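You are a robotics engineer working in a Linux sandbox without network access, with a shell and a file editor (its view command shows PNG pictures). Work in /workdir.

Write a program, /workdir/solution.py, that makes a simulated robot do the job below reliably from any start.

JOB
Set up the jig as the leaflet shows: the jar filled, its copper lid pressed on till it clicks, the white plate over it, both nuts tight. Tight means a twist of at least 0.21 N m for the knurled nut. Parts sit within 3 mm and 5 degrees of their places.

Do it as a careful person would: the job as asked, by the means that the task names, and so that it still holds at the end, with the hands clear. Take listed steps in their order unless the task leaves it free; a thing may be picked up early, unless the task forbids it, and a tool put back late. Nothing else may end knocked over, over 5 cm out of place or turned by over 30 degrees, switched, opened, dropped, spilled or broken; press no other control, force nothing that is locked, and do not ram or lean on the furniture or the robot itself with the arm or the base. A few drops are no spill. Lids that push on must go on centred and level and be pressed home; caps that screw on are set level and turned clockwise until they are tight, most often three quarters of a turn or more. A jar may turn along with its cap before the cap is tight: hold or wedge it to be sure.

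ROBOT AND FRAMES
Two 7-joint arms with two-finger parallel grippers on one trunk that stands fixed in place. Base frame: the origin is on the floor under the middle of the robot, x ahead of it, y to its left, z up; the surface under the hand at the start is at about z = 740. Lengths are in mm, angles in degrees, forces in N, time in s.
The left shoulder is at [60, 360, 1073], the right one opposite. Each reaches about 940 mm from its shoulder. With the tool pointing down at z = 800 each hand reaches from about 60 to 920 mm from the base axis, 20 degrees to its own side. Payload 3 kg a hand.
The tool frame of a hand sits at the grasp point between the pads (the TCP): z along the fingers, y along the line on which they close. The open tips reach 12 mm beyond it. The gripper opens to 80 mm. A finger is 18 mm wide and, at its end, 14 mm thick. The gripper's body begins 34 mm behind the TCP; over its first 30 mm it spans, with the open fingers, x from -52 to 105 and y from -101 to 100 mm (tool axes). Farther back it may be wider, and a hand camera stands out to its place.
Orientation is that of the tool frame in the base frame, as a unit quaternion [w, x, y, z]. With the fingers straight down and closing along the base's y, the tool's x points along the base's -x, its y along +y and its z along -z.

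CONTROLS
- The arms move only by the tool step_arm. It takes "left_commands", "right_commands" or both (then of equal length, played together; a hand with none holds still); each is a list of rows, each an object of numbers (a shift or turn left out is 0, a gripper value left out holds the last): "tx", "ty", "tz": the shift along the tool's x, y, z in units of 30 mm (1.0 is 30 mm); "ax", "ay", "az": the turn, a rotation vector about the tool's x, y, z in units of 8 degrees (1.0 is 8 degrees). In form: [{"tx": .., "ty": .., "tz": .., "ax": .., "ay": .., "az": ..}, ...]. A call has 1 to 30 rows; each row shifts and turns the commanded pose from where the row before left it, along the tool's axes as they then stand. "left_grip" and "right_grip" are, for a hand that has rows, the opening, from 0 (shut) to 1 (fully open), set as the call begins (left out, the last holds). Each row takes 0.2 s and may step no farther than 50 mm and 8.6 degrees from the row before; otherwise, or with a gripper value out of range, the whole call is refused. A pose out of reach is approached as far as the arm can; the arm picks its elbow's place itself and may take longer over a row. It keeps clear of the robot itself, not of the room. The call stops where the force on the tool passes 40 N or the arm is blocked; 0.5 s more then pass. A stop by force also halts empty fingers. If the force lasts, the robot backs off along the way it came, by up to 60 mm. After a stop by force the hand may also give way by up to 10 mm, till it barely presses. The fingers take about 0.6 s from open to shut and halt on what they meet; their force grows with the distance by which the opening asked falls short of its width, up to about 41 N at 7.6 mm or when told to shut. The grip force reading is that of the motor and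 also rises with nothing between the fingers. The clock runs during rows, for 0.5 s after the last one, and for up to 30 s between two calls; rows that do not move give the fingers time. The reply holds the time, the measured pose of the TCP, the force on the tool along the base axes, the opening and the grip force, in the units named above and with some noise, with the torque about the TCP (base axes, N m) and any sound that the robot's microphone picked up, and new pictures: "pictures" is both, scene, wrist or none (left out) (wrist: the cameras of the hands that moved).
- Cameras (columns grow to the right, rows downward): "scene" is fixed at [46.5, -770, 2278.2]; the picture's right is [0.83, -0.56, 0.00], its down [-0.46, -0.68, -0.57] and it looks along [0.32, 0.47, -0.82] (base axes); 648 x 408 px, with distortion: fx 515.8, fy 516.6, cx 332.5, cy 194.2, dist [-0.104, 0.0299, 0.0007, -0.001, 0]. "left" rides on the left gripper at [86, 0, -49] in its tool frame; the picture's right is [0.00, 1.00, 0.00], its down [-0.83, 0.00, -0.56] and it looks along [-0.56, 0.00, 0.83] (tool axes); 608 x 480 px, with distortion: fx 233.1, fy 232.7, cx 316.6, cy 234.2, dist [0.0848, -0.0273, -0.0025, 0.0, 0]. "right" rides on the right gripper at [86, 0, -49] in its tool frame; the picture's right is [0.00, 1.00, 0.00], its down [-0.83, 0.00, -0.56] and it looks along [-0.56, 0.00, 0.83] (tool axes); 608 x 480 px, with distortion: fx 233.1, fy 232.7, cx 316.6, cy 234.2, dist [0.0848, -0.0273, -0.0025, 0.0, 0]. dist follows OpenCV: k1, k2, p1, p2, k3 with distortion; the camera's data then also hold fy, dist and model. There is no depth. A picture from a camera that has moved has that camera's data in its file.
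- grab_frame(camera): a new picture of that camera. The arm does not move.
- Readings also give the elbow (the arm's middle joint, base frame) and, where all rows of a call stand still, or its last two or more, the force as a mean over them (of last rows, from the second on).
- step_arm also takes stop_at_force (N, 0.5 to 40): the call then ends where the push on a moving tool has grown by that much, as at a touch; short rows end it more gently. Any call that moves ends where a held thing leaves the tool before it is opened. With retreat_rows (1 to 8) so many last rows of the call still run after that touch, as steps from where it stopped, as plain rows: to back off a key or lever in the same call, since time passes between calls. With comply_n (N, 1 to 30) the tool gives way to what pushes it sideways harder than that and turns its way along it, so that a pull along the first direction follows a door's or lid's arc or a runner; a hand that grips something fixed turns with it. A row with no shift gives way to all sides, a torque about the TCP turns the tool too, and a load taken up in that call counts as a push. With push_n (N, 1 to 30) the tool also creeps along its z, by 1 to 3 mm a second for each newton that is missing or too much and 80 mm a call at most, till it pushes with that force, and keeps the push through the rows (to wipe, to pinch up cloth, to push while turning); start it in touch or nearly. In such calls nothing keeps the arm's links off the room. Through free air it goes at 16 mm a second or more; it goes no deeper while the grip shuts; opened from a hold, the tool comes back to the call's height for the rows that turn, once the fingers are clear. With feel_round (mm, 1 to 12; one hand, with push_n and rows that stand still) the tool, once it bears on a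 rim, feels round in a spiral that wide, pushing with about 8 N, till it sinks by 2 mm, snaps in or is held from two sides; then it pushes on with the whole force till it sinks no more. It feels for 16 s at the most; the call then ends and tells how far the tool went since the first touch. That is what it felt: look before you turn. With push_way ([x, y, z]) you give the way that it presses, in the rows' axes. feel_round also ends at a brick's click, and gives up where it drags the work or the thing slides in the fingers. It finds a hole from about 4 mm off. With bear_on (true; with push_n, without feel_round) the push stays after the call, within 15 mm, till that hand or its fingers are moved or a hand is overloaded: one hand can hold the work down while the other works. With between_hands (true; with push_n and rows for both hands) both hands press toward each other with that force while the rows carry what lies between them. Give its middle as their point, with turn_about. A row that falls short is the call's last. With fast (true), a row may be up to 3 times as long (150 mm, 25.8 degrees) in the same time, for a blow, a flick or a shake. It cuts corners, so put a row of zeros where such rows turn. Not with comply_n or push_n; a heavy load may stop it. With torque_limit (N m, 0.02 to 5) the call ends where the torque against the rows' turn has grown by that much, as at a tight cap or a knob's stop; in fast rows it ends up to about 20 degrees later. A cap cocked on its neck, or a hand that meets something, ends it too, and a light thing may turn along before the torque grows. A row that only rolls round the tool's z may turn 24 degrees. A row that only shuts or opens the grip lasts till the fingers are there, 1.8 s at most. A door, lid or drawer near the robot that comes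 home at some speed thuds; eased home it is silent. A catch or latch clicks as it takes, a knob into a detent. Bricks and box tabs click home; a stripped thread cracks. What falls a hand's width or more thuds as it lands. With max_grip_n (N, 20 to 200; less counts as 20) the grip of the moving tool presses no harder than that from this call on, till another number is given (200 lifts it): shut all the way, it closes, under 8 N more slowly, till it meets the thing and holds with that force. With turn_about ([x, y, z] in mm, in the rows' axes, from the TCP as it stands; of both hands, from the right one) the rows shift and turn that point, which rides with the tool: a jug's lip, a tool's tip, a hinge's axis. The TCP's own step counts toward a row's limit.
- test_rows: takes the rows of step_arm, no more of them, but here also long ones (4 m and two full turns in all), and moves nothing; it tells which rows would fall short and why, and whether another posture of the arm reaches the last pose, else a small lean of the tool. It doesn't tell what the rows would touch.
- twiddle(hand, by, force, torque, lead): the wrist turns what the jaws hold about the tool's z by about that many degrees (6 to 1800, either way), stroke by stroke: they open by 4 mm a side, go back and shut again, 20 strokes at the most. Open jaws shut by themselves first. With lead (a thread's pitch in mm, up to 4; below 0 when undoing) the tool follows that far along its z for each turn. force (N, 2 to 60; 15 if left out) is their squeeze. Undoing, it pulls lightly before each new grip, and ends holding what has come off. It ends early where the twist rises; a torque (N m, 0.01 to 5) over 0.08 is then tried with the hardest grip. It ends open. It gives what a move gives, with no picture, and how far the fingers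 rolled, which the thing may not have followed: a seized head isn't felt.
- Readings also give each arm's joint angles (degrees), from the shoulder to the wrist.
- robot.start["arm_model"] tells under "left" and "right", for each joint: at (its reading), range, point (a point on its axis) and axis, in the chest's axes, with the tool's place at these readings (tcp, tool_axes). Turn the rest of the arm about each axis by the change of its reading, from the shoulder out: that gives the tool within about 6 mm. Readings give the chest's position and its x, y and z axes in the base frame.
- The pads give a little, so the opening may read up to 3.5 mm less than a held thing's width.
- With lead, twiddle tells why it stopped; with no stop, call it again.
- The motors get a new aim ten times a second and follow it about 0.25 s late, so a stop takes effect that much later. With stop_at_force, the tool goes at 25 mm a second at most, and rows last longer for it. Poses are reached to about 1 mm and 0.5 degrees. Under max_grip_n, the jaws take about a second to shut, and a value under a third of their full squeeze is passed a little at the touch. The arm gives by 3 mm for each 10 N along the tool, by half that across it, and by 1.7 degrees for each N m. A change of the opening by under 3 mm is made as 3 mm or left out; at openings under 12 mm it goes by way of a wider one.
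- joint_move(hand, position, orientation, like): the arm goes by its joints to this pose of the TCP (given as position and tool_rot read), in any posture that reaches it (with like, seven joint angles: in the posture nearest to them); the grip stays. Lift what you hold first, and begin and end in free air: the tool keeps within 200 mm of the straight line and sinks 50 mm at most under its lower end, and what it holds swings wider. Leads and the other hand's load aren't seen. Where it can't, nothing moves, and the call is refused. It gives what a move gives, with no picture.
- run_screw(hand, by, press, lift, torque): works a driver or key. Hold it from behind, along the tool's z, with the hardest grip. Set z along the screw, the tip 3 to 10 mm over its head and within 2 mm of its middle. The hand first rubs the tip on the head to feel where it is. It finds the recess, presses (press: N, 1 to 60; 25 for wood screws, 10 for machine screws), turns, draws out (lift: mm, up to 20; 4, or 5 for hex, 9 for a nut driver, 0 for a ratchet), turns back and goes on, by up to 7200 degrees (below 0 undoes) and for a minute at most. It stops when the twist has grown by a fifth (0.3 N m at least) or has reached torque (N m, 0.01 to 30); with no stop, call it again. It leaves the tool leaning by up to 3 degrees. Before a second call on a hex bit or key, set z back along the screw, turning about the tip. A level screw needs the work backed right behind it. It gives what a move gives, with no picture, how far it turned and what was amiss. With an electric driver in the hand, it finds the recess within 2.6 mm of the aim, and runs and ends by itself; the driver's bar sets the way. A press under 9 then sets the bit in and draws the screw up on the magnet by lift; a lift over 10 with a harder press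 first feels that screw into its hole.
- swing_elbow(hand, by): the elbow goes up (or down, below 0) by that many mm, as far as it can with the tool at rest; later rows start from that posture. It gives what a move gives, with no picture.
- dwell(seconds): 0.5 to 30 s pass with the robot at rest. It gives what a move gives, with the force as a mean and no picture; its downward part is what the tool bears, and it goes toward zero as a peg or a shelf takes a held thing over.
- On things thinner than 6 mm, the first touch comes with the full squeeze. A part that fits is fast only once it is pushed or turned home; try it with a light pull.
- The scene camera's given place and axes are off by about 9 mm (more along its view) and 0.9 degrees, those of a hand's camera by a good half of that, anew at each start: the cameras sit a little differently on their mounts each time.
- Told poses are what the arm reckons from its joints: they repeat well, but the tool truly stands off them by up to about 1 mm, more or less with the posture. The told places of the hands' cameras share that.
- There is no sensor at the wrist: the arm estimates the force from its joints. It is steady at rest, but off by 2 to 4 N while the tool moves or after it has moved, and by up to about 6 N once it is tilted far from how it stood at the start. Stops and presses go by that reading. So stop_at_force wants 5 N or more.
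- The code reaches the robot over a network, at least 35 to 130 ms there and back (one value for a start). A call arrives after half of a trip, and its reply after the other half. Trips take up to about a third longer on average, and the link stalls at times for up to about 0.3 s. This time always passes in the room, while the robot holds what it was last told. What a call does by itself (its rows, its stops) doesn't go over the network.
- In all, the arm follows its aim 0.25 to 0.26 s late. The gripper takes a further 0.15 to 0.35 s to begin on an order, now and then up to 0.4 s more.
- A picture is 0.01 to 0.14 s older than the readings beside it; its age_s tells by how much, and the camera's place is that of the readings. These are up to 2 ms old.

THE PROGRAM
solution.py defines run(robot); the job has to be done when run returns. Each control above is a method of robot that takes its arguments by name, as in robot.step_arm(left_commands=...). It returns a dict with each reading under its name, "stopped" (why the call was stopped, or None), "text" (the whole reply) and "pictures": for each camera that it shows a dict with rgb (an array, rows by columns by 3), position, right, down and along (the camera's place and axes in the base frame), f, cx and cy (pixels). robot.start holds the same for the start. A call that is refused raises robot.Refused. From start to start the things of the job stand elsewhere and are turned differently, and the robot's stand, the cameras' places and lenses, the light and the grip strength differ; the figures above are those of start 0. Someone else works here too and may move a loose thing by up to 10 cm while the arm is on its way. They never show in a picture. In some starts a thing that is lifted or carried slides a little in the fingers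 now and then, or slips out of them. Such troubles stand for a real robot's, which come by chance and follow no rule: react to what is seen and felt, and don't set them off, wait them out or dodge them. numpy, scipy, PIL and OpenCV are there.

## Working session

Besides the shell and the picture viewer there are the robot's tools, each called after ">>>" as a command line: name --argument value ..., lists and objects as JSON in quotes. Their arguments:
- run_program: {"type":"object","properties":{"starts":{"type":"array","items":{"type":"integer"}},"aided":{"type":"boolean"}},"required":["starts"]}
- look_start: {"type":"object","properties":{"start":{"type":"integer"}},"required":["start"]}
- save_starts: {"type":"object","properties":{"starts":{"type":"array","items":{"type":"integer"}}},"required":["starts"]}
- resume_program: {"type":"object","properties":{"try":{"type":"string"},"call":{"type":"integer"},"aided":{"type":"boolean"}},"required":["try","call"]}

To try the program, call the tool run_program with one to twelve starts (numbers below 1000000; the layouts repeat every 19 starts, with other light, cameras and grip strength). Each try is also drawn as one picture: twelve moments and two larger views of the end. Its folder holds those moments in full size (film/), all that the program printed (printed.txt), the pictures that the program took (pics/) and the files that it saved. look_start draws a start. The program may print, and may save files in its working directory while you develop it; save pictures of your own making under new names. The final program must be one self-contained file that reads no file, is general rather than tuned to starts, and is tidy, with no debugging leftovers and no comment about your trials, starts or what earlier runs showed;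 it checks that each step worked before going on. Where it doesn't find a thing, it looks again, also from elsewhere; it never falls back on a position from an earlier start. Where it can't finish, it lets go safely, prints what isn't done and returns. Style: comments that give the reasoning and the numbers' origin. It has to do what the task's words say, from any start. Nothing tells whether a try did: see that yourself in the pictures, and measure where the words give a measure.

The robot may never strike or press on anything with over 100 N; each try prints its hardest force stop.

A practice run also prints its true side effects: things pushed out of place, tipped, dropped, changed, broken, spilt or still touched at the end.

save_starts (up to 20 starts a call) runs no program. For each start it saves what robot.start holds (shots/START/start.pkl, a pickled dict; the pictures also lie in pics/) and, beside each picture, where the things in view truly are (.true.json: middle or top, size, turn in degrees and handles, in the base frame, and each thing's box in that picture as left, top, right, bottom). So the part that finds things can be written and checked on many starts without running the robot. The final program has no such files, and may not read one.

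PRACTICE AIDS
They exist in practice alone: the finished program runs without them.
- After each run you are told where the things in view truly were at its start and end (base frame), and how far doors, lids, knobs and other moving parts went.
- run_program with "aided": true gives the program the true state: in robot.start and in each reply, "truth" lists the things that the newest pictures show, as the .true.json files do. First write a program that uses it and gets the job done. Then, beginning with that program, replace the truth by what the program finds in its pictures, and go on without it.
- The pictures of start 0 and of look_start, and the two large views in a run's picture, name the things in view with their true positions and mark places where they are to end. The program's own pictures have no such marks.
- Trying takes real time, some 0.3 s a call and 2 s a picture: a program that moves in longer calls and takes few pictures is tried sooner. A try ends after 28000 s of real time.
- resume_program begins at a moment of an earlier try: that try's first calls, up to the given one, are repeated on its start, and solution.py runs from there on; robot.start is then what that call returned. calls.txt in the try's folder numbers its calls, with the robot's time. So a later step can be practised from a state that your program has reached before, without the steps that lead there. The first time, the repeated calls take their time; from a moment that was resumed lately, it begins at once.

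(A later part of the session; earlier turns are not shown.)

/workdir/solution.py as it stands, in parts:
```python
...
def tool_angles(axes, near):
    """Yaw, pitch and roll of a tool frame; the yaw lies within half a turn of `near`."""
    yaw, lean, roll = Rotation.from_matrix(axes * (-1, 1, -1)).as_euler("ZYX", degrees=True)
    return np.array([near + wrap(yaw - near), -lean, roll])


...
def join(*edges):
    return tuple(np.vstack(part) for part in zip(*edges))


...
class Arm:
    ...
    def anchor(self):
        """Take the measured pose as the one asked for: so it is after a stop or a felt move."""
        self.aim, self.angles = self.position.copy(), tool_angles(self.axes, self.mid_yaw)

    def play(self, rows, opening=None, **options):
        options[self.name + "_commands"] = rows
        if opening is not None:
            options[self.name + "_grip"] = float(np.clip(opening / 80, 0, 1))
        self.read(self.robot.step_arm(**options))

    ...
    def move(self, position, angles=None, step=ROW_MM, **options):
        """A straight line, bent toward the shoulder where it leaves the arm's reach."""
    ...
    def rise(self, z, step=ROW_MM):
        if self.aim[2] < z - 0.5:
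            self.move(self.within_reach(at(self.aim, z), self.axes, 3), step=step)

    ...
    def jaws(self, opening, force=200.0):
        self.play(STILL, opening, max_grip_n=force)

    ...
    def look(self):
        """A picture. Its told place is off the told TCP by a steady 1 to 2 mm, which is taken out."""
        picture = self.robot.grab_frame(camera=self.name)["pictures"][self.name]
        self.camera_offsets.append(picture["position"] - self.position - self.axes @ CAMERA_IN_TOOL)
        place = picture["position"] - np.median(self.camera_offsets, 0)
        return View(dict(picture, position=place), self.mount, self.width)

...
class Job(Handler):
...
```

```bash
cd /workdir && cat src/p3.py
```

```text
# ---------------------------------------------------------------------------
# Finding the parts
# ---------------------------------------------------------------------------
COLOUR = {"ring": "blue", "jar": "copper", "lid": "copper", "bundle": "purple", "spacer": "dark",
          "washer": "dark", "nut": "brass", "plate": "white"}


def skin(kind):
    """Points on a part in its own frame, for keeping clear of it."""
    radius, height = SIZE[kind]
    if kind == "plate":
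        return np.vstack([block(ORIGIN, PLATE_HALF, z, 0) for z in (0, height)])
    if kind == "nut":
        collar = NUT_COLLAR[1]
        return np.vstack([tube(collar * UP, radius, height - collar), tube(ORIGIN, NUT_COLLAR[0], height)])
    radii = {"jar": (radius, radius - 2), "ring": (radius, radius - RING_WALL)}
    return np.vstack([tube(ORIGIN, r, height) for r in radii.get(kind, np.arange(radius, 0, -8))])


SKIN = {kind: skin(kind) for kind in SIZE}


class Part:
    """The middle of a part's foot and its axes: z is its own up, x the plate's long way or the jar's label."""

    def __init__(self, kind, foot, axes=np.eye(3)):
        self.kind, self.foot, self.axes = kind, np.array(foot, float), axes
        self.radius, self.height = SIZE[kind]
        self.axis, self.yaw = axes[:, 2], bearing(axes[:, 0])
        self.middle = self.foot + self.axis * self.height / 2
        self.tilt = float(np.degrees(np.arccos(np.clip(self.axis[2], -1, 1))))

    def __str__(self):
        return f"{self.kind} at ({self.middle[0]:.0f}, {self.middle[1]:.0f})"

    @classmethod
    def about(cls, kind, middle, axes):
        return cls(kind, middle - axes[:, 2] * SIZE[kind][1] / 2, axes)

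    def reversed(self):
        return Part.about(self.kind, self.middle, self.axes * (1, -1, -1))

    def raised(self, z):
        """The part moved up, if need be, so that none of it is under this height."""
        return Part(self.kind, self.foot + max(z - self.surface()[:, 2].min(), 0) * UP, self.axes)

    def surface(self):
        return self.foot + SKIN[self.kind] @ self.axes.T

    def covers(self, points, margin=0.0):
        """Which points lie over or under the part."""
        flat = np.asarray(points, float)[..., :2]
        if self.kind != "plate" and self.tilt < 10:
            return np.linalg.norm(flat - self.middle[:2], axis=-1) < self.radius + margin
        return cKDTree(self.surface()[:, :2]).query(flat, distance_upper_bound=margin + 4)[0] < np.inf


def colour_map(view, name):
    """How much of a colour each pixel shows, about 0 for none and 1 for a part of that colour.

    Light and colour cast differ, so colours are taken relative to the grey table. Then the logs
    of red/green and blue/green are: ring -0.5, 0.3; lid 0.47, -0.18; jar floor 0.31, -0.16;
    nut 0.17, -0.5; bundle 0.25, 0.5. The log of brightness is -0.9 for black parts and 0.34
    for the plate.
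    """
    if name not in view.maps:
        rgb = view.picture["rgb"].astype(np.float32)
        flat, pixels = top_view(view, rgb, table_grid((530, 930), (-500, 560), 8.0), TABLE)
        table = flat[view.inside(pixels) & ~view.hidden(pixels)]
        if len(table) < 100:
            table = rgb[:300:4, ::4].reshape(-1, 3)
        # Most of what is darker than the table's upper third is shadow or jig.
        low, high = np.percentile(table.sum(1), (50, 80))
        grey = np.median(table[(table.sum(1) >= low) & (table.sum(1) <= high)], 0)
        r, g, b = cv2.split(cv2.GaussianBlur(rgb, (0, 0), 0.7) / grey.astype(np.float32) + 0.08)
        u, v, bright = np.log(r / g), np.log(b / g), (r + g + b) / 3.24
        neutral = np.clip(2 - np.hypot(u, v) / 0.13, 0, 1)
        image = {"blue": -u / 0.45,
                 "purple": np.minimum(u / 0.15, v / 0.35),
                 "copper": np.minimum.reduce([u / 0.28, (0.06 - v) / 0.15, (u + 0.6 * v) / 0.15]),
                 "brass": np.minimum((-v - u) / 0.3, -v / 0.4),
                 "dark": (0.9 - bright) / 0.45 * neutral,
                 "white": (bright - 1) / 0.3 * neutral,
                 "solid": (0.9 - bright) / 0.45 + np.clip(v, 0, None),
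                 "bright": bright}[name]
        # Clipped, so that shading within a part, or within its background, makes no edges.
        view.maps[name] = image if name == "bright" else np.clip(image, -0.1, 1.2)
    return view.maps[name]


def mean_top_view(views, name, grid, z):
    """The mean over the views: only what truly lies at height z comes out at full strength."""
    total, weight = np.zeros(grid.shape[:2], np.float32), np.full(grid.shape[:2], 1e-3, np.float32)
    for view in views:
        flat, pixels = top_view(view, np.clip(colour_map(view, name), 0, 1), grid, z)
        drop = view.place[2] - z
        steep = drop / np.sqrt(drop ** 2 + np.sum((grid - view.place[:2]) ** 2, -1))
        w = (view.inside(pixels) & ~view.hidden(pixels)) * steep ** 2
        total += w * flat
        weight += w
    return total / weight * (weight > 0.15)


def band_mean(image, step, inner, outer, mask=None):
    """The mean of an image between two radii round each of its cells."""
    r = np.linalg.norm(kernel_grid(outer, step), axis=-1)
    k = ((r >= inner) & (r <= outer)).astype(np.float32)
    mask = np.ones_like(image) if mask is None else mask.astype(np.float32)
    return cv2.filter2D(image * mask, -1, k) / np.maximum(cv2.filter2D(mask, -1, k), 0.3 * k.sum())


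def peaks(score, grid, least, spacing, most=6):
    score, found = score.copy(), []
    while len(found) < most and score.max() > least:
        i = np.unravel_index(np.argmax(score), score.shape)
        found.append((float(score[i]), grid[i]))
        score[np.linalg.norm(grid - grid[i], axis=-1) < spacing] = -1
    return found


def silhouette(radius, low, high, eye):
    """The outline of a cylinder round the z axis: an arc of each end, and its two sides."""
    near = bearing(eye)
    spread = np.degrees(np.arccos(min(radius / max(np.hypot(*eye[:2]), 1e-3), 0.999)))
    arcs = {False: (near - spread, near + spread), True: (near + spread, near + 360 - spread)}
    n = int(np.clip(radius, 14, 40))
    sides = [line(radius * out + low * UP, radius * out + high * UP, out, int(np.clip((high - low) / 4, 2, 10)))
             for out in (heading(near - spread), heading(near + spread))]
    return (circle(high * UP, radius, n, *arcs[bool(eye[2] > high)], upward=1),
            circle(low * UP, radius, n, *arcs[bool(eye[2] < low)], upward=-1), join(*sides))


def outline(kind, eye):
    """The edges that show a part, each with the colour that ends there. All is in the part's own frame."""
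    (radius, height), colour, near = SIZE[kind], COLOUR[kind], bearing(eye)
    facing, hidden = (height, 0.0) if eye[2] > height / 2 else (0.0, height)    # its two ends
    if kind == "plate":
        edges = []
        for s in (1, -1):
            edges.append(circle(np.array([s * POST_Y, 0, facing]), HOLE_RADIUS, 24, outward=-1))
            for yaw, (a, b) in ((0, PLATE_HALF), (90, PLATE_HALF[::-1])):
                m, way = facing * UP + s * a * heading(yaw), (b - 6) * heading(yaw + 90)
                edges.append(line(m - way, m + way, s * heading(yaw), int(b / 4)))
        return [(join(*edges), "bright")]
    if kind == "jar":       # clear, but for its copper floor and the glint along its rim
        rim = circle(height * UP, radius + 0.3, 50), circle(height * UP, radius - 2.3, 50, outward=-1)
        return [(circle(JAR_FLOOR * UP, radius - 1.5, 40), colour), (join(*rim), "bright")]
    if kind == "lid":       # its flange hides its wall
        return [(circle((height - 1) * UP, radius - 0.5, 70), colour)]
    if kind == "bundle":    # loose wrappers of radius 19.5 on both sides of a white band from 42 to 64 mm
        spread = np.degrees(np.arccos(min(radius / max(np.hypot(*eye[:2]), 1e-3), 0.999)))
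        band = [circle(z * UP, radius, 22, near - spread, near + spread, 0, way) for z, way in ((42, -1), (64, 1))]
        return [(join(*(silhouette(19.5, z, z + 24, eye)[2] for z in (14, 72))), "solid"), (join(*band), "bright")]
    if kind == "nut":       # the knurled head hides most of the collar; its far end looks smaller, being in shade
        ends = [silhouette(radius - 0.4 - (z == hidden), NUT_COLLAR[1], height - 0.5, eye) for z in (height, 0.0)]
        edges = [(join(ends[0][0], ends[1][1], ends[facing == 0][2]), colour)]
        if abs(eye[2] - facing) > 0.3 * np.linalg.norm(eye):
            edges.append((circle(facing * UP, STUD_RADIUS + 0.2, 20, outward=-1), "bright"))
        return edges
    edges = silhouette(radius, 0, height, eye)
    if kind == "ring":
        edges += (circle(facing * UP, radius - RING_WALL, 30, near - 80, near + 80, outward=-1),
                  circle(hidden * UP, radius - RING_WALL, 30, near + 100, near + 260, outward=-1))
    return [(join(*edges), colour)]


def fit_part(part, views, reach=5.0, z_doubt=0.7, tilt_doubt=0.01):
    """Lay a part's outline on the views. Gives the part as fitted and the share of its outline seen.

    reach is how far (mm) it may lie from where it is thought to be, z_doubt the doubt in its height.
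    """
    def posed(x):
        return Part.about(part.kind, part.middle + x[:3], part.axes @ turn(x[3:6]))

    def placed(edge, guess):
        return guess.foot + edge[0] @ guess.axes.T, edge[1] @ guess.axes.T, edge[2] @ guess.axes.T

    # x: the shift, the turn about the part's own axes, and the blur that moves all edges out or in alike
    x = np.zeros(7)
    doubts = np.array([30, 30, z_doubt / 2, tilt_doubt / 2, tilt_doubt / 2, 20 if part.kind == "plate" else 0.01, 0.3])
    for mm in (reach, reach / 2, 1.0, 1.0):
        guess, matches, seen = posed(x), [], 0
        for view in views:
            pixels = np.clip(mm * view.focal[0] / np.linalg.norm(view.place - guess.middle), 1.5, 14)
            for edge, colour in outline(part.kind, (view.place - guess.foot) @ guess.axes):
                found = find_edge(view, colour_map(view, colour), placed(edge, guess), -1, pixels)
                clear = view.inside(found[0]) & ~view.hidden(found[0])
                matches.append((view, edge, found, clear & (found[2] > (0.02 if part.kind == "jar" else 0.045))))
                seen += clear.sum()

        def errors(x):
            guess = posed(x)
            return np.concatenate([(misfit(v, placed(edge, guess), f) - x[6])[ok] for v, edge, f, ok in matches])

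        def residuals(x):
            e, scale = errors(x), max(mm / 3, 0.6)
            return np.r_[np.sign(e) * scale * np.sqrt(np.log1p((e / scale) ** 2)), x / doubts]

        x = least_squares(residuals, x, max_nfev=6).x
    return posed(x), np.sum(np.abs(errors(x)) < 1.2) / max(seen, 20)


class Leaflet:
    """The leaflet's board, found as the plane of printed features behind the jig."""

    def __init__(self, views, jig):
        sift, matcher = cv2.SIFT_create(contrastThreshold=0.02), cv2.BFMatcher()
        features, points = [], []
        for view in views:
            keys, looks = sift.detectAndCompute(np.clip(150 * colour_map(view, "bright"), 0, 255).astype(np.uint8), None)
            if len(keys) > 1:
                features.append((view.place, view.rays([k.pt for k in keys]), looks))
        for (p, rays_p, looks_p), (q, rays_q, looks_q) in itertools.combinations(features, 2):
            for best, second in matcher.knnMatch(looks_p, looks_q, k=2):
                a, b = rays_p[best.queryIdx], rays_q[best.trainIdx]
                if best.distance < 0.75 * second.distance and a @ b < 0.985:    # 10 degrees of parallax
                    s, t = np.linalg.lstsq(np.c_[a, -b], q - p, rcond=None)[0]
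                    if s > 0 and np.linalg.norm(p + s * a - q - t * b) < 4:
                        points.append(p + s * a)
        points = np.array(points).reshape(-1, 3)
        points = points[(points[:, 2] > TABLE + 10) & (points[:, 0] > jig.centre[0]) & (points[:, 0] < 1300)]
        self.points, inliers = np.zeros((0, 3)), []
        rng = np.random.default_rng(0)
        for _ in range(300 * (len(points) >= 30)):
            a, b, c = points[rng.choice(len(points), 3, replace=False)]
            normal = unit(np.cross(b - a, c - a))
            near = points[abs((points - a) @ normal) < 5]
            if np.hypot(*normal[:2]) > 0.6 and len(near) > len(inliers):
                inliers = near
        if len(inliers) < 30:
            return
        middle = inliers.mean(0)
        normal = np.linalg.svd(inliers - middle, full_matrices=False)[2][2]
        level = unit(np.cross(UP, normal))
        rise = np.cross(normal, level)
        # The outermost print lies up to 30 mm inside the board's edges.
        s0, s1 = np.percentile((inliers - middle) @ level, (1, 99)) + (-35, 35)
        foot = middle - rise * (middle[2] - TABLE) / rise[2]
        self.points = np.array([foot + s * level + t * rise for s in np.arange(s0, s1 + 5, 8)
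                                for t in np.arange(0, LEAFLET_LENGTH, 8)])

    def covers(self, points):
        if not len(self.points):
            return np.zeros(points.shape[:-1], bool)
        return cKDTree(self.points[:, :2]).query(points[..., :2], distance_upper_bound=8)[0] < 8


def spot_parts(views, kind, area, free, ground=None):
    """Likely places of one kind of part, best first, with scores of 0 to 1.

    It stands on the table, or, with ground(points), lies anyhow on whatever is there.
    """
    step = 2.0
    grid = table_grid(*area, step)
    free, name, (radius, height) = free(grid), COLOUR[kind], SIZE[kind]
    floor = ground(grid) if ground else np.full(grid.shape[:2], TABLE)

    def level(height):
        return mean_top_view(views, name, grid, floor + height)

    if kind == "plate":
        flat, k, best = level(REST_HEIGHT + height), kernel_grid(140, step), []
        for yaw in range(0, 180, 3):
            beyond = np.max(abs(k @ spin(yaw)[:2, :2]) - PLATE_HALF, -1)
            inner, outer = beyond < 0, (beyond > 3) & (beyond < 14)
            score = cv2.filter2D(flat, -1, (inner / inner.sum() - outer / outer.sum()).astype(np.float32))
            best += [(s, Part(kind, at(p, TABLE + REST_HEIGHT), spin(yaw))) for s, p in peaks(score * free, grid, 0.2, 100, 1)]
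        return sorted(best, key=lambda b: -b[0])[:1]
    if kind == "ring":
        flat = level(12)
        score = band_mean(flat, step, radius - 10, radius - 1) - band_mean(flat, step, 0, radius - 22)
    elif kind == "bundle":      # standing, it is purple above and below its white band
        score = np.sqrt(np.prod([np.maximum(band_mean(level(h), step, 0, radius - 3), 0) for h in (22, 88)], 0))
        if ground:
            score = np.maximum(score, 2 * band_mean(level(radius) ** 2, step, 0, 45))
    else:
        flat = level({"jar": JAR_FLOOR, "spacer": 12}.get(kind, height / 2))
        score = band_mean(flat, step, 0, radius - 1) - band_mean(flat, step, radius + 8, radius + 16, free)
    return [(s, Part(kind, at(p, ground(p[None])[0] if ground else TABLE))) for s, p in peaks(score * free, grid, 0.15, 1.7 * radius)]


def views_of(point, views, most=5):
    """The nearest of the views that show a point."""
    shown = [v for v in views if v.inside(v.project(point), 10) and not v.hidden(v.project(point))]
    return sorted(shown, key=lambda v: np.linalg.norm(v.place - point))[:most]


# Least colour score, and least share of the outline seen, for a find to count. True parts
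# reach about 1.5 times these; shadows, bolts and print stay under them.
ENOUGH = {"ring": (0.5, 0.45), "jar": (0.3, 0.35), "lid": (0.5, 0.4), "bundle": (0.35, 0.4),
          "plate": (0.45, 0.45), "nut": (0.5, 0.5), "spacer": (0.45, 0.55), "washer": (0.45, 0.65)}
ALIKE = (("ring",), ("lid", "jar"), ("plate",), ("bundle",), ("nut",), ("spacer", "washer"))


def find_parts(views, taken, wanted):
    """The parts that stand on the table. taken(grid) masks what is known; wanted counts each kind."""
    found = []

    def free(grid):
        return ~np.any([taken(grid)] + [p.covers(grid, 1) for p in found], 0)

    for kinds in ALIKE:
        fits = []
        for kind in kinds:      # kinds of one colour compete for a place by their outlines
            for score, guess in spot_parts(views, kind, (WORK_X, WORK_Y), free):
                near = views_of(guess.foot, views)
                if score > ENOUGH[kind][0] and len(near) >= 2:
                    part, share = fit_part(guess, near, 7)
                    if share > ENOUGH[kind][1] and free(part.middle[None])[0]:
                        fits.append((share + score / 4, part))
        claimed = []
        for _, part in sorted(fits, key=lambda f: -f[0]):
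            if not any(p.covers(part.middle, 5) for p in claimed):
                claimed.append(part)
                if sum(p.kind == part.kind for p in found) < wanted[part.kind]:
                    found.append(part)
    return found


def marks(kind):
    """Points, in a part's own frame, just inside the edges of what shows its colour."""
    radius, height = SIZE[kind]
    if kind == "plate":
        return np.array([(x, y, z) for x in np.linspace(-117, 117, 14) for y in (-26, 26) for z in (2, 8)])
    circles = {"ring": [(r, z) for r in (radius - 2, radius - RING_WALL + 2) for z in (2, height - 2)],
               "jar": [(radius - 5, JAR_FLOOR), (radius - 20, JAR_FLOOR)],
               "lid": [(radius - 3, height - 1.5), (radius - 8, 2)],
               "bundle": [(15, z) for z in (12, 38, 72, 98)],
               "nut": [(radius - 1.2, NUT_COLLAR[1] + 1.2), (radius - 1.2, height - 1.2), (NUT_COLLAR[0] - 1, 1)]}
    circles = circles.get(kind, [(radius - 1.2, 1.2), (radius - 1.2, height - 1.2)])
    return np.vstack([circle(z * UP, r, 16)[0] for r, z in circles])


def colour_at(part, view):
    """How much of its colour shows at a part's place; None if the view does not hold it all."""
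    pixels = view.project(part.foot + marks(part.kind) @ part.axes.T)
    if not np.all(view.inside(pixels) & ~view.hidden(pixels)):
        return None
    colour = "solid" if COLOUR[part.kind] == "dark" else COLOUR[part.kind]
    return np.mean(np.clip(sample(colour_map(view, colour), pixels), 0, 1))


def with_label(jar, views):
    """The empty jar with its x axis toward its label, found by the purple stripe from 85 to 97 mm over its foot."""
    angles = np.arange(0, 360, 1.0)
    total, weight = np.zeros(len(angles)), np.full(len(angles), 1e-3)
    for view, z in itertools.product(views, (87, 95)):
        points, _, out = (e @ jar.axes.T for e in circle(z * UP, jar.radius, len(angles), -0.5, 359.5))
        pixels = view.project(jar.foot + points)
        facing = np.abs(np.sum(unit(view.place - jar.foot - points) * out, 1)) * (view.inside(pixels) & ~view.hidden(pixels))
        total += facing * np.clip(sample(colour_map(view, "purple"), pixels), 0, 1)
        weight += facing
    purple = np.minimum(total / weight, 0.5) - 0.25
    fit = gaussian_filter1d([np.sum(purple[abs(wrap(angles - a)) <= LABEL_ARC / 2]) for a in angles], 3, mode="wrap")
    return Part("jar", jar.foot, jar.axes @ spin(angles[np.argmax(fit)]))


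def label_skew(jar, view):
    """How far the label of the filled jar is off its x axis, or None if it does not show.

    The bundles are purple too, so this goes by the two edges of the label's white part, seen from the front.
    """
    angles = np.arange(-70, 70.1, 0.5)
    wall = jar.foot + np.array([jar.radius * heading(jar.yaw + a) for a in angles]) + np.arange(40, 80, 2)[:, None, None] * UP
    slope = gaussian_filter1d(sample(colour_map(view, "bright"), view.project(wall)).mean(0), 2, order=1)
    edges = slope[:-int(2 * LABEL_ARC)] - slope[int(2 * LABEL_ARC):]
    return angles[np.argmax(edges)] + LABEL_ARC / 2 if edges.max() > 0.025 else None


def bundles_in(jar, views):
    """The bundles that stand in a jar. They hide each other, so they are told by tops that are purple from all sides."""
    step, floor = 1.0, jar.foot[2] + JAR_FLOOR
    grid = table_grid(*[(c - 55, c + 55) for c in jar.foot[:2]], step)
    tops = np.min([band_mean(top_view(v, np.clip(colour_map(v, "purple"), 0, 1), grid, floor + 95)[0], step, 0, 20) for v in views], 0)
    spots = peaks(tops * jar.covers(grid, -18), grid, 0.35, BUNDLE_WIDTH - 6, 3)    # a top scores about 0.6
    return [fit_part(Part("bundle", at(spot, floor)), views, 4, 0.3)[0] for _, spot in spots]


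def stripes(middles, axes, views):
    """How well bundles at these poses show their stripes: purple up to 13 mm, from 22 to 42 and from 76 to 100."""
    z, total = np.arange(1.5, 110, 3), 0
    purple = np.searchsorted((13, 22, 42, 76, 100), z) % 2 == 0
    weights = np.where(purple, 1 / purple.sum(), -1 / (~purple).sum())
    for view in views:
        side = unit(np.cross(axes, view.place - middles))
        for angle in (-0.6, 0, 0.6):        # three lines along the side that faces the camera
            out = 18 * (np.cos(angle) * np.cross(side, axes) + np.sin(angle) * side)
            pixels = view.project((middles + out)[:, None] + (z[:, None] - 55) * axes[:, None])
            total = total + np.clip(sample(colour_map(view, "purple"), pixels), 0, 1) * view.inside(pixels) @ weights
    return total / (3 * len(views))


# The tilts at which each part can rest on a flat top. A nut also rests on the edges of its head and collar.
RESTS = {"ring": (0,), "jar": (0, 90), "bundle": (0, 90), "lid": (0, 180), "spacer": (0, 90),
         "plate": (0,), "washer": (0, 90), "nut": (0, 43, 90, 180)}


def under_middle(kind, tilt):
    """How far a part's lowest point lies under its middle."""
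    return -((SKIN[kind] - SIZE[kind][1] / 2 * UP) @ turn([0, tilt, 0])[2]).min()


def at_rest(part, ground):
    """The part laid flat on the ground(points), if it was measured to be within 4 mm of that."""
    tilt = min(RESTS[part.kind], key=lambda t: abs(t - part.tilt))
    rested = Part.about(part.kind, at(part.middle, ground(part.middle[None])[0] + under_middle(part.kind, tilt)),
                        turn(unit(np.cross(UP, part.axis)) * (tilt - part.tilt)) @ part.axes)
    return rested if np.abs(rested.surface() - part.surface())[:, 2].max() < 4 else part


def any_pose(guess, views, ground):
    """Fit a part that may have fallen. Gives a score, the part, and the shares of its colour and outline that show.

    Random guesses climb toward the pose that has most of its marks on the part's colour: one swarm
    for each way of resting on the ground(points), and a free one for a part that leans on something.
    """
    kind, rng, n = guess.kind, np.random.default_rng(0), 60
    points, size = marks(kind) - guess.height / 2 * UP, np.hypot(guess.radius, guess.height / 2)
    maps = [np.clip(colour_map(v, COLOUR[kind]), 0, 1) for v in views]

    def unpack(x):      # x: the middle, the way of the tilt, the tilt, and the plate's yaw
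        return x[:, :3], Rotation.from_euler("ZYZ", np.c_[x[:, 3:5], x[:, 5] - x[:, 3]], degrees=True).as_matrix()

    def colour(x):
        middles, axes = unpack(x)
        placed, total, count = middles[:, None] + points @ axes.transpose(0, 2, 1), 0, 1e-3
        for view, image in zip(views, maps):
            pixels = view.project(placed)
            seen = view.inside(pixels) & ~view.hidden(pixels)
            total, count = total + np.sum(sample(image, pixels) * seen, 1), count + seen.sum(1)
        shown = total / np.maximum(count, 1.5 * len(points))
        if kind == "bundle":    # they tell which end is which, unless it stands
            shown += 0.5 * stripes(middles, axes[:, :, 2], views) * (abs(axes[:, 2, 2]) < 0.7)
        return shown - 0.05 * np.maximum(TABLE - placed[..., 2].min(1), 0)

    fits = []
    for tilt in (*RESTS[kind], None):
        free = tilt is None
        x = np.c_[guess.middle + rng.normal(0, size / 3, (n, 3)), rng.uniform(0, (360, 180, 360), (n, 3))]
        if free and size > 50 and guess.height < 20:       # wide, flat parts only lean a little
            x[:, 4] = rng.choice(RESTS[kind], n) + rng.normal(0, 12, n)
        if not free:
            x[:, 4], depth = tilt, under_middle(kind, tilt)
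        x[:, 5] *= kind == "plate"
        score, steps = np.full(n, -np.inf), np.array([size / 3] * 2 + [free * size / 3, 40, free * 20, 40 * (kind == "plate")])
        for scale in np.geomspace(1, 0.02, 90 if free else 40):
            tries = x + scale * steps * rng.normal(size=x.shape) * (rng.random(x.shape) < 0.6)
            if not free:
                tries[:, 2] = ground(tries) + depth
            new = colour(tries)
            x[new > score], score = tries[new > score], np.maximum(new, score)
            order = np.argsort(score)
            x[order[:3]], score[order[:3]] = x[order[-3:]], score[order[-3:]]
        middles, axes = unpack(x[[np.argmax(score)]])
        reach = 7 if size > 50 and abs(axes[0, 2, 2]) > 0.9 else 3      # a longer one would take one stripe for the next
        part, share = fit_part(Part.about(kind, middles[0], axes[0]), views, reach, *((6, 12) if free else (1, 3 if tilt % 180 else 0.01)))
        # A wrong way of resting can match the outline too, but only by floating or sinking.
        afloat = 2 if free else max(abs(part.middle[2] - middles[0, 2]) - 1, 0)
        if part.tilt > (135 if kind == "bundle" else 100) and kind in REVERSIBLE + ("bundle",):
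            part = part.reversed()
        fits.append((share + score.max() - 0.06 * afloat, part, score.max(), share))
    any_pose.dbg = fits
    score, part, colour, share = max(fits, key=lambda f: f[0])
    return score, at_rest(part, ground), colour, share
```

```bash
cd /workdir && cat src/z_dev.py build.sh summ.py; ls runs | tail -40; python summ.py 026 'twiddle|twist|== (run|tight)' | cut -c1-330 | head -120
```

```text
# ======== development only ========
import traceback, json, sys
np.set_printoptions(suppress=True, precision=1, linewidth=200)
_LOG = []; _J = []
class _Spy:
    def __init__(s, robot): s._r, s.n, s.start, s.Refused, s.t = robot, 0, robot.start, robot.Refused, 0
    def __getattr__(s, name):
        def call(**kw):
            rep = s.rep = getattr(s._r, name)(**kw); s.n += 1; s.t = rep.get("time_s", s.t)
            if "left_joint angles" in rep: _J.append(f"{s.n} {name} " + " | ".join(" ".join(f"{a:.0f}" for a in list(rep[h + "_joint angles"]) + list(rep[h + "_position"])) for h in ("left", "right")))
            keys = ('time_s', 'left_', 'right_', 'chest', 'left joints', 'right joints')
            extra = [l for l in rep.get("text", "").split("\n") if not l.startswith(keys)]
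            if name == "grab_frame":
                arm = getattr(s.job, kw["camera"])
                s.shots.append(dict(n=s.n, hand=arm.name, mount=list(arm.mount), width=arm.width, pos=list(arm.position), axes=arm.axes.tolist(), truth=[(t["name"], t["centre"], t["yaw"], t["tilt"]) for t in rep.get("truth", [])]))
                s.truth = rep.get("truth", []) or s.truth
            elif extra and name == "step_arm":
                extra = [l.replace("the force on the tool changed by as much as was asked", "touch").split("; the commanded")[0] for l in extra if not l.startswith("stops so far") and "as much as was asked" not in l]
                if not extra: return rep
                _LOG.append(f"      {s.n} {extra}"[:260])
            return rep
        return call
def _note(self, *words):
    if words[0] == "==": self.robot.kind = [w for w in words[1].split() if not w.isdigit()][-1]
    _LOG.append(f"{self.robot.n} " + " ".join(str(w).replace("\n", "|") for w in words))
    if words[0] in ("survey", "confirm", "stray", "true up"):
        _LOG.append("      TRUE " + str([(*map(int, t["centre"]), t["tilt"]) + (t["yaw"],) * (self.robot.kind == "jar") for t in self.robot.truth if t["name"].split()[-1] == self.robot.kind]))
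    if words[0] == "INHAND":
        T = [t for t in self.robot.truth if t["name"].split()[-1] == words[1]]
        if T:
            t = min(T, key=lambda t: np.linalg.norm(t["centre"] - words[2])); _LOG[-1] += f" true off {(t['centre'] - words[2]) @ spin(self.working.angles[0])} tilt {t['tilt']}"
Handler.note = _note
def run(robot):
    spy = _Spy(robot); spy.shots = []; spy.truth = []
    job = spy.job = Job(spy)
    import builtins
    def say(*a): _LOG.append(f"{spy.n} PRINT " + " ".join(map(str, a))); builtins.print(spy.n, *a)
    globals()["print"] = say
    try:
        job.run()
    except Exception:
        _LOG.append(traceback.format_exc()); builtins.print(spy.n, traceback.format_exc()[-120:])
    open("joints.txt", "w").write("\n".join(_J)); open("log.txt", "w").write("\n".join(_LOG)); json.dump(spy.shots, open("shots.json", "w"))
cd /workdir; if [ "$1" = final ]; then cat src/p*.py > solution.py; else cat src/p*.py src/z_dev.py > solution.py; fi; python -c "import solution"
import sys,glob,re
for d in sorted(glob.glob(f'/workdir/runs/{sys.argv[1]}_*'),key=lambda d:int(d.split('start')[-1])):
    L=open(d+'/log.txt').read().split('\n'); print('#####',d.split('/')[-1],L[-1].split()[0] if L[-1] else '')
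    keep=sys.argv[2] if len(sys.argv)>2 else 'PRINT|SLIP|stray|Trace|Error|UNWI|dabbed|true up|heard: th|limit|blocked'
    for l in L:
        if re.search(keep,l) and 'twi' not in l: print('  ',l.strip()[:170])
018_start7
019_start20
019_start21
019_start22
019_start23
019_start24
019_start25
019_start26
019_start27
020_start13
020_start3
020_start9
021_start13
022_start0
022_start1
022_start10
022_start11
022_start12
022_start14
022_start2
022_start4
022_start5
022_start6
022_start7
022_start8
023_start0
023_start11
023_start2
023_start4
024_start0
025_start1
025_start2
025_start3
025_start4
025_start5
025_start6
026_start1
026_start2
026_start4
026_start5
##### 026_start1 190
##### 026_start2 510
   442 == running down the right nut
   456 == running down the left nut
   471 == tightening the right nut
   484 == tightening the left nut
##### 026_start4 522
   453 == running down the right nut
   471 == running down the left nut
   490 == tightening the right nut
   503 == tightening the left nut
##### 026_start5 513
   452 == running down the right nut
   467 == running down the left nut
   483 == tightening the right nut
   494 == tightening the left nut
```

```bash
cd /workdir && for r in 026_start2 026_start4 026_start5 025_start3 023_start0; do echo "## $r"; sed -n '/== running down the right/,$p' runs/$r/log.txt | cut -c1-260; done
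```

```text
## 026_start2
442 == running down the right nut
446 twiddle [740.  -45.5 941.3] [-90.2   0.1  -0.6] 45.3  ['fingers rolled: 1050.0']
447 twiddle [739.9 -44.7 938.8] [-80.9  -0.2   0.1] 44.4  ['fingers rolled: 890.0']
448 twiddle [740.1 -45.  938.8] [23.   0.2 -0. ] 43.7  ['fingers rolled: 856.0']
449 twiddle [739.8 -44.7 939.6] [19.2  1.1  0.1] 44.4  ['fingers rolled: 543.0']
450 twiddle [739.8 -44.4 939.6] [-80.    0.2   0.1] 44.2  ['fingers rolled: 820.0']
451 twiddle [739.8 -44.6 939.1] [-80.1   0.3  -0. ] 45.1  ['fingers rolled: 900.0']
452 twiddle [739.9 -44.  939.7] [-80.  -0.   0.] 45.1  ['fingers rolled: 720.0']
456 confirm nut [ 0.4 -0.4  0. ] 0.0 0.65 2
      TRUE [(740, -45, 929, 0), (740, 145, 936, 0)]
456 == running down the left nut
465 twiddle [739.6 144.7 940.5] [-230.2    0.2   -0.2] 44.4  ['fingers rolled: 1070.0']
466 twiddle [739.6 144.7 938.9] [-230.6   -0.3   -0.4] 44.4  ['fingers rolled: 900.0']
467 twiddle [739.6 143.9 939.5] [-90.2  -0.6  -0. ] 44.4 the twist at the wrist rose to the torque asked for ['fingers rolled: 576.0']
471 confirm nut [ 0.5 -1.1  0. ] 0.0 0.75 2
      TRUE [(740, -45, 929, 0), (740, 145, 929, 0)]
471 == tightening the right nut
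      482 ['stopped in row 5 (right hand): the torque grew by the amount asked']
482 twist 28.3 0.38 stopped in row 5 (right hand): the torque grew by the amount asked; the commanded pose is  10
484 == tightening the left nut
495 twist 28.8 0.1  63
499 twist 28.8 0.06  64
503 twist 28.8 0.2  64
507 twist 28.8 0.09  64
510 PRINT Stopped: the nut keeps turning. Not done: tightening the left nut.
## 026_start4
453 == running down the right nut
461 twiddle [739.5 -44.  938.7] [-90.2   0.6   0.1] 45.2  ['fingers rolled: 1050.0']
462 twiddle [739.6 -45.  935.7] [-80.5   1.   -0.7] 45.2  ['fingers rolled: 890.0']
463 twiddle [739.4 -44.5 935.3] [-37.9  -0.   -0.6] 45.2  ['fingers rolled: 677.0']
464 twiddle [740.2 -45.9 937.5] [-76.5  -0.7  -0.1] 43.7  ['fingers rolled: 940.0']
465 twiddle [739.5 -44.4 936.9] [-86.8  -0.6   0. ] 44.1  ['fingers rolled: 910.0']
466 twiddle [739.2 -44.5 938.3] [-43.1  -0.1  -0. ] 45.2  ['fingers rolled: 857.0']
467 twiddle [739.7 -45.2 938.9] [-82.5   0.2  -0.1] 44.1  ['fingers rolled: 940.0']
471 confirm nut [ 0.6 -0.9  0.4] 0.0 0.86 2
      TRUE [(740, 145, 936, 0), (740, -45, 929, 0)]
471 == running down the left nut
481 twiddle [740.  144.8 939. ] [-230.8    0.1   -0.8] 44.5  ['fingers rolled: 1070.0']
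482 twiddle [740.1 144.7 936.7] [-230.9   -0.6   -0.1] 44.5  ['fingers rolled: 900.0']
483 twiddle [740.6 144.9 938. ] [-230.9   -1.6   -0. ] 44.5  ['fingers rolled: 900.0']
484 twiddle [739.4 144.8 938.1] [-176.2   -1.2    0.6] 44.5  ['fingers rolled: 487.0']
485 twiddle [740.  145.  939.1] [-56.8   0.4  -0. ] 44.5  ['fingers rolled: 661.0']
486 twiddle [739.9 145.1 940. ] [-90.3   0.2   0. ] 44.5 the twist at the wrist rose to the torque asked for ['fingers rolled: 393.0']
490 confirm nut [ 0.6 -0.9  0.5] 0.0 0.86 2
      TRUE [(740, 145, 929, 0), (740, -45, 929, 0)]
490 == tightening the right nut
497 twist 29.2 -0.04  64
      501 ['stopped in row 7 (right hand): the torque grew by the amount asked']
501 twist 28.5 0.2 stopped in row 7 (right hand): the torque grew by the amount asked; the commanded pose is  16
503 == tightening the left nut
514 twist 28.9 0.08  63
518 twist 28.9 0.32  64
      522 ['stopped in row 11 (left hand): the torque grew by the amount asked']
522 twist 28.5 0.18 stopped in row 11 (left hand): the torque grew by the amount asked; the commanded pose is  28
## 026_start5
452 == running down the right nut
460 twiddle [740.1 -45.2 939.7] [-100.6   -0.6   -0.2] 44.4  ['fingers rolled: 1060.0']
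461 twiddle [739.9 -44.6 936. ] [-80.9  -0.4   0.5] 44.4  ['fingers rolled: 880.0']
462 twiddle [740.3 -45.  935.2] [-17.9   0.2   0. ] 43.7  ['fingers rolled: 479.0']
463 twiddle [740.3 -44.9 935.5] [183.    0.1  -0. ] 44.4 the twist at the wrist rose to the torque asked for ['fingers rolled: 337.0']
467 confirm nut [-0.1  0.2 -0.1] 0.0 0.8 2
      TRUE [(740, -45, 929, 0), (740, 145, 936, 0)]
467 == running down the left nut
477 twiddle [740.  145.6 940.8] [-230.2   -0.6   -0.3] 44.9  ['fingers rolled: 1070.0']
478 twiddle [739.9 145.5 938.4] [-230.6   -0.8    0.1] 45.3  ['fingers rolled: 900.0']
479 twiddle [738.6 144.1 940.4] [-137.9    0.4    0.2] 44.4 the twist at the wrist rose to the torque asked for ['fingers rolled: 807.0']
483 confirm nut [-0.1 -0.5  0.1] 0.0 0.82 2
      TRUE [(740, -45, 929, 0), (740, 145, 929, 0)]
483 == tightening the right nut
      492 ['stopped in row 20 (right hand): the torque grew by the amount asked']
492 twist 28.3 -0.11 stopped in row 20 (right hand): the torque grew by the amount asked; the commanded pose is 57
494 == tightening the left nut
505 twist 29.2 0.16  64
509 twist 29.2 0.17  64
      513 ['stopped in row 8 (left hand): the torque grew by the amount asked']
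513 twist 28.3 0.21 stopped in row 8 (left hand): the torque grew by the amount asked; the commanded pose is n 18
## 025_start3
## 023_start0
443 == running down the right nut
450 twiddle [740.2 -45.5 939.1] [-90.7  -0.2   0.2] 44.4  ['fingers rolled: 1050.0']
451 twiddle [740.2 -45.3 936.1] [-81.4   0.3  -0. ] 44.4  ['fingers rolled: 890.0']
452 twiddle [740.8 -45.2 936.2] [-81.2   0.1  -0.1] 43.6  ['fingers rolled: 900.0']
453 twiddle [740.2 -45.3 937.9] [62.1  0.1 -0.1] 45.2 the twist at the wrist rose to the torque asked for ['fingers rolled: 217.0']
457 confirm nut [ 0.4  0.6 -0. ] 0.1 0.48 2
      TRUE [(740, 145, 936, 0), (740, -45, 929, 0)]
457 == running down the left nut
467 twiddle [739.3 145.6 940.9] [-230.2   -0.4   -0.3] 45.2  ['fingers rolled: 1070.0']
468 twiddle [740.3 144.6 938.6] [-230.7   -0.8    0.5] 44.4  ['fingers rolled: 900.0']
469 twiddle [740.1 145.  938.5] [-4.6  0.2 -0.3] 44.4  ['fingers rolled: 734.0']
470 twiddle [739.9 145.  938.9] [-100.6    0.2    0.1] 44.4 the twist at the wrist rose to the torque asked for ['fingers rolled: 455.0']
474 confirm nut [-0.2 -0.9  0. ] 0.1 0.75 2
      TRUE [(740, 145, 929, 0), (740, -45, 929, 0)]
474 == tightening the right nut
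      485 ['stopped in row 2 (right hand): the torque grew by the amount asked']
485 twist 28.0 -0.29 stopped in row 2 (right hand): the torque grew by the amount asked; the commanded pose is  1
487 == tightening the left nut
      496 ['stopped in row 4 (left hand): the torque grew by the amount asked']
496 twist 28.0 -0.34 stopped in row 4 (left hand): the torque grew by the amount asked; the commanded pose is n 6
```

```bash
cd /workdir && ls runs/026_start2 runs/026_start2/film | head -50; tail -75 runs/026_start2/calls.txt | cut -c1-160; ls exp; cat exp/drop.py
```

```text
runs/026_start2:
calls.txt
film
film.png
joints.txt
log.txt
pics
printed.txt
shots.json
solution.py

runs/026_start2/film:
00_0s.png
01_40s.png
02_98s.png
03_141s.png
04_209s.png
05_298s.png
06_429s.png
07_600s.png
08_900s.png
09_1108s.png
10_1325s.png
11_1546s.png
438 765.1 s step_arm
439 766.2 s step_arm
440 766.4 s grab_frame
441 767.2 s step_arm
442 767.4 s grab_frame
443 769.3 s step_arm
444 770.7 s step_arm
445 772.9 s step_arm
446 838.4 s twiddle
447 899.8 s twiddle
448 974.6 s twiddle
449 1038.9 s twiddle
450 1108.2 s twiddle
451 1177.5 s twiddle
452 1243.6 s twiddle
453 1244.6 s step_arm
454 1244.8 s grab_frame
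455 1245.8 s step_arm
456 1246.0 s grab_frame
457 1247.0 s step_arm
458 1250.5 s step_arm
459 1253.5 s step_arm
460 1254.8 s step_arm
461 1255.7 s step_arm
462 1256.5 s step_arm
463 1257.4 s step_arm
464 1259.6 s step_arm
465 1325.2 s twiddle
466 1386.4 s twiddle
467 1456.9 s twiddle
468 1457.9 s step_arm
469 1458.1 s grab_frame
470 1459.2 s step_arm
471 1459.3 s grab_frame
472 1460.3 s step_arm
473 1463.5 s step_arm
474 1467.0 s step_arm
475 1468.3 s step_arm
476 1469.1 s step_arm
477 1470.0 s step_arm
478 1470.8 s step_arm
479 1471.7 s step_arm
480 1473.9 s step_arm
481 1475.6 s step_arm
482 1477.2 s step_arm
483 1478.5 s step_arm
484 1479.5 s step_arm
485 1480.6 s step_arm
486 1484.0 s step_arm
487 1487.8 s step_arm
488 1489.9 s step_arm
489 1490.8 s step_arm
490 1491.6 s step_arm
491 1492.4 s step_arm
492 1493.3 s step_arm
493 1495.5 s step_arm
494 1497.2 s step_arm
495 1502.3 s step_arm
496 1504.2 s step_arm
497 1506.9 s step_arm
498 1508.7 s step_arm
499 1514.5 s step_arm
500 1516.2 s step_arm
501 1518.9 s step_arm
502 1520.6 s step_arm
503 1525.7 s step_arm
504 1527.3 s step_arm
505 1530.0 s step_arm
506 1531.7 s step_arm
507 1537.2 s step_arm
508 1538.6 s step_arm
509 1541.3 s step_arm
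510 1542.3 s step_arm
511 1543.3 s step_arm
512 1546.4 s step_arm
drop.py
slip.py

def _run(self):
    self.robot.kind='x'
    self.get_bearings()
    rng=np.random.default_rng(int(self.left.position[0]*10+self.loose[0].foot[0]*100))
    kinds=['lid','jar','ring','plate','bundle','spacer','spacer','nut','nut','washer']
    rng.shuffle(kinds)
    for kind in kinds:
        self.note('==','the '+kind)
        parts=[p for p in self.loose if p.kind==kind]
        if not parts: continue
        cost,part,grip=self.plan_pick(parts,(self.left,self.right),PITCHES)
        if part is None: continue
        arm=grip.arm; self.doubted=True; self.survey=lambda *a:None
        try: self.pick(part,grip)
        except (Retry,Failed) as e:
            self.note('skip',e); 
            if part in self.loose: self.loose.remove(part)
            if 'slipped' not in str(e): continue
        else:
            goal=at(self.jig.post(arm.side) if kind in('spacer','nut','washer') else self.jig.centre,arm.aim[2]); way=goal-arm.aim; f=rng.uniform(0,.8)
            arm.move(arm.aim+f*way,arm.angles+np.r_[0,rng.uniform(-10,10,2)],step=30)
            arm.move(arm.aim+unit(way)*rng.choice([1,100]),step=25,opening=grip.opening)
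        arm.jaws(80); here=arm.position.copy()
        arm.move(at(here,1080),(0,0,0)); arm.look()
        T=[t for t in self.robot.rep['truth'] if t['name'].split()[-1]==kind]
        if not T: self.note('LOST',kind); continue
        t=max(T,key=lambda t:min([apart(t['centre'],p.foot) for p in self.loose if p.kind==kind]+[50])-.1*apart(t['centre'],here))
        c=np.array(t['centre'],float); n0=self.robot.n
        try:
            for d,yaw in ((-60,0),(40,70),(30,-90),(40,-175)):
                self.glance(arm,at(c,1000)+rng.uniform(-40,40,3)*(1,1,0)+d*heading(yaw*arm.side),yaw*arm.side)
        except Retry: pass
        self.note('FELL',kind,c,'yaw',t['yaw'],'tilt',t['tilt'],'from',here,'shots',n0,self.robot.n)
Job.run=_run
```

```bash
cd /workdir && cat > exp/nut1.py <<'EOF'

def _run(self):
    self.robot.kind='nut'
    arm=self.left
    print(arm.position, arm.angles, arm.width, arm.joints)
    start=arm.angles.copy(); pos=arm.aim.copy()
    for name,opening in (('open',42),('shut',0),('open',42),('shut',0)):
        arm.move(pos,start+(6,0,0),opening=42); arm.move(pos,start)
        arm.jaws(opening)
        T=[arm.torque[2]];W=[arm.width];A=[0]
        for i in range(24):
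            arm.play([{"az":0.25},{},{}])
            T.append(arm.torque[2]);W.append(arm.width);A.append(start[0]-tool_angles(arm.axes,start[0])[0])
        print(name,'T',' '.join(f'{t:.2f}' for t in T))
        if opening==0: print('W',' '.join(f'{t:.1f}' for t in W)); print('A',' '.join(f'{t:.1f}' for t in A)); print(arm.text)
        arm.jaws(42); arm.anchor()
    arm.rise(1000); arm.look()
Job.run=_run
EOF
cat src/p*.py src/z_dev.py exp/nut1.py > solution.py; sed -n 488,496p runs/026_start2/joints.txt
```

```text
(no output)
```

>>> resume_program --try "026_start2" --call 493 --aided true

```text
start 2: the program ran to its end; ended at 1637 s after 114 calls; force stops 0; side effects: none; picture: runs/027_start2/film.png
truly, at the start (base frame, mm): nest ring middle [828.0, -162.0, 749.0], turned -99.0 degrees; sample jar middle [797.0, 249.0, 811.0], turned -75.0 degrees; white hold-down plate middle [577.0, -127.0, 759.0], turned -87.0 degrees; sample bundle middle [621.0, 377.0, 795.0], turned -92.0 degrees; sample bundle middle [641.0, 447.0, 795.0], turned -86.0 degrees; sample bundle middle [718.0, 457.0, 795.0], turned -27.0 degrees; black spacer middle [650.0, -78.0, 752.0], turned -102.0 degrees; thick washer middle [655.0, -257.0, 744.0], turned -108.0 degrees; black spacer middle [712.0, -127.0, 752.0], turned -58.0 degrees; thick washer middle [811.0, -306.0, 744.0], turned -86.0 degrees; copper sample lid middle [606.0, 211.0, 747.0], turned -94.0 degrees; knurled nut middle [735.0, -326.0, 748.0], turned -84.0 degrees; knurled nut middle [857.0, -311.0, 748.0], turned -80.0 degrees; plate rest middle [577.0, -127.0, 747.0], turned -87.0 degrees
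truly, at the end (base frame, mm): nest ring middle [739.0, 50.0, 761.0], turned -102.0 degrees; sample jar middle [740.0, 51.0, 827.0], turned -91.0 degrees; white hold-down plate middle [740.0, 50.0, 907.0], turned -90.0 degrees; sample bundle middle [766.0, 64.0, 815.0], turned -126.0 degrees; sample bundle middle [721.0, 68.0, 815.0], turned -90.0 degrees; sample bundle middle [737.0, 26.0, 815.0], turned -35.0 degrees; black spacer middle [740.0, 145.0, 890.0], turned -124.0 degrees; thick washer middle [740.0, -45.0, 916.0], turned -108.0 degrees; thick washer middle [740.0, 146.0, 916.0], turned -87.0 degrees; copper sample lid middle [740.0, 51.0, 894.0], turned -107.0 degrees; knurled nut middle [740.0, -45.0, 929.0], turned -114.0 degrees; knurled nut middle [740.0, 145.0, 929.0], turned -105.0 degrees; leaflet middle [1048.0, 140.0, 873.0], turned -94.0 degrees; plate rest middle [577.0, -127.0, 747.0], turned -87.0 degrees
29.2 29.2 29.2 29.2 29.0 29.0 28.8 28.8 28.5 28.3 28.3 28.3 28.5 28.8 29.0 29.0 29.2 29.2 29.2 29.2 29.0
55 A 0.0 1.5 3.8 5.7 8.0 9.9 11.7 13.7 16.0 18.0 20.0 21.8 24.1 25.9 27.7 29.4 31.6 33.8 35.5 37.5 39.7 41.9 43.8 45.8 48.0
55 time_s: 1563.5
left_position: [739.4, 144.2, 934.4]
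left_tool_rot: [0.002, 0.809, 0.588, -0.003]
left_ft_force: [2.7, 0.3, 2.0]
left_mean force: [4.11, -0.31, 1.78]
left_wrist_torque: [-0.12, -0.27, 0.03]
left_gripper_width: 29.0
left_finger_force: 25.4
left_joint angles: [1.1, 38.9, 21.1, 84.8, -14.8, 59.0, -82.5]
left_elbow: [317.9, 324.9, 1270.0]
right_position: [640.3, -520.2, 1080.7]
right_tool_rot: [0.002, -0.001, 1.0, 0.0]
right_ft_force: [-0.7, 1.4, -0.5]
right_mean force: [-0.86, 1.3, -0.46]
right_wrist_torque: [-0.2, -0.28, -0.12]
right_gripper_width: 42.3
right_finger_force: 0.1
right_joint angles: [-2.2, 9.0, -14.0, 105.9, 2.4, 65.2, -17.2]
right_elbow: [188.2, -385.0, 1373.1]
left joints allow a turn about the tool's z of: [140.0, -220.0]
chest position: [-0.0, 0.1, 1072.9]
chest axes: [[1.0, 0.0, -0.0001], [0.0, 1.0, 0.0], [0.0001, 0.0, 1.0]]
83 open T 0.02 0.03 0.14 0.09 0.05 0.04 0.17 0.02 0.06 0.01 0.04 0.15 0.09 0.03 -0.04 0.07 0.12 0.04 0.08 0.08 0.07 0.20 0.06 0.09 0.20
111 shut T 0.10 0.28 0.32 0.26 0.28 0.25 0.28 0.21 0.08 0.13 0.16 0.07 -0.05 0.11 -0.01 0.26 0.33 0.29 0.29 0.23 0.30 0.23 0.12 0.16 0.26
111 W 28.3 28.5 28.8 28.8 29.0 29.0 29.2 29.2 29.2 29.2 29.0 28.8 28.8 28.5 28.3 28.3 28.3 28.5 28.8 29.0 29.0 29.2 29.2 29.2 29.2
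111 A 0.0 1.1 3.3 5.1 7.6 9.3 11.4 13.4 15.6 17.7 19.6 21.8 23.8 25.7 27.6 29.4 31.1 33.1 35.4 37.3 39.3 41.4 43.6 45.5 47.5
111 time_s: 1634.0
left_position: [740.2, 145.6, 934.5]
left_tool_rot: [0.002, 0.806, 0.591, -0.002]
left_ft_force: [4.3, 2.4, 1.6]
left_mean force: [5.83, 1.57, 1.32]
left_wrist_torque: [-0.19, 0.08, 0.26]
left_gripper_width: 29.2
left_finger_force: 24.8
left_joint angles: [1.3, 38.8, 20.8, 85.0, -14.7, 58.8, -82.0]
left_elbow: [317.0, 325.0, 1270.9]
right_position: [640.3, -520.1, 1080.7]
right_tool_rot: [0.002, -0.001, 1.0, 0.0]
right_ft_force: [-1.0, 1.9, 0.8]
right_mean force: [-1.25, 1.88, 0.85]
right_wrist_torque: [-0.2, -0.27, -0.06]
right_gripper_width: 42.3
right_finger_force: 0.1
right_joint angles: [-2.2, 9.0, -14.0, 105.9, 2.4, 65.2, -17.2]
right_elbow: [188.2, -385.0, 1373.1]
left joints allow a turn about the tool's z of: [140.0, -220.0]
chest position: [0.1, 0.1, 1072.9]
chest axes: [[1.0, 0.0, -0.0002], [0.0, 1.0, 0.0], [0.0002, 0.0, 1.0]]
```

```bash
cd /workdir && grep -E "^[0-9]+ (open|shut|W|A|\[)" runs/027_start2/printed.txt | cut -c1-250; cat runs/027_start2/log.txt | grep -v PRINT | head
```

```text
0 [738.9 144.8 934. ] [-60.    0.1  -0.2] 42.1 [7.3, 37.6, 13.0, 85.3, -9.0, 58.2, -37.5]
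27 open T 0.16 0.16 0.21 0.13 0.08 0.19 0.10 0.03 0.07 0.15 0.06 0.14 0.13 0.18 0.10 0.03 0.13 0.12 0.07 0.11 0.13 0.19 0.12 0.07 0.09
55 shut T 0.39 0.25 0.17 0.13 0.36 0.20 0.18 0.09 0.24 0.07 0.03 0.09 0.06 0.10 0.37 0.25 0.37 0.20 0.30 0.15 0.16 0.22 0.16 0.27 0.03
55 W 28.5 28.8 28.8 29.0 29.2 29.2 29.2 29.2 29.0 29.0 28.8 28.8 28.5 28.3 28.3 28.3 28.5 28.8 29.0 29.0 29.2 29.2 29.2 29.2 29.0
55 A 0.0 1.5 3.8 5.7 8.0 9.9 11.7 13.7 16.0 18.0 20.0 21.8 24.1 25.9 27.7 29.4 31.6 33.8 35.5 37.5 39.7 41.9 43.8 45.8 48.0
83 open T 0.02 0.03 0.14 0.09 0.05 0.04 0.17 0.02 0.06 0.01 0.04 0.15 0.09 0.03 -0.04 0.07 0.12 0.04 0.08 0.08 0.07 0.20 0.06 0.09 0.20
111 shut T 0.10 0.28 0.32 0.26 0.28 0.25 0.28 0.21 0.08 0.13 0.16 0.07 -0.05 0.11 -0.01 0.26 0.33 0.29 0.29 0.23 0.30 0.23 0.12 0.16 0.26
111 W 28.3 28.5 28.8 28.8 29.0 29.0 29.2 29.2 29.2 29.2 29.0 28.8 28.8 28.5 28.3 28.3 28.3 28.5 28.8 29.0 29.0 29.2 29.2 29.2 29.2
111 A 0.0 1.1 3.3 5.1 7.6 9.3 11.4 13.4 15.6 17.7 19.6 21.8 23.8 25.7 27.6 29.4 31.1 33.1 35.4 37.3 39.3 41.4 43.6 45.5 47.5
left_position: [739.4, 144.2, 934.4]
left_tool_rot: [0.002, 0.809, 0.588, -0.003]
left_ft_force: [2.7, 0.3, 2.0]
left_mean force: [4.11, -0.31, 1.78]
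left_wrist_torque: [-0.12, -0.27, 0.03]
left_gripper_width: 29.0
left_finger_force: 25.4
left_joint angles: [1.1, 38.9, 21.1, 84.8, -14.8, 59.0, -82.5]
left_elbow: [317.9, 324.9, 1270.0]
right_position: [640.3, -520.2, 1080.7]
```

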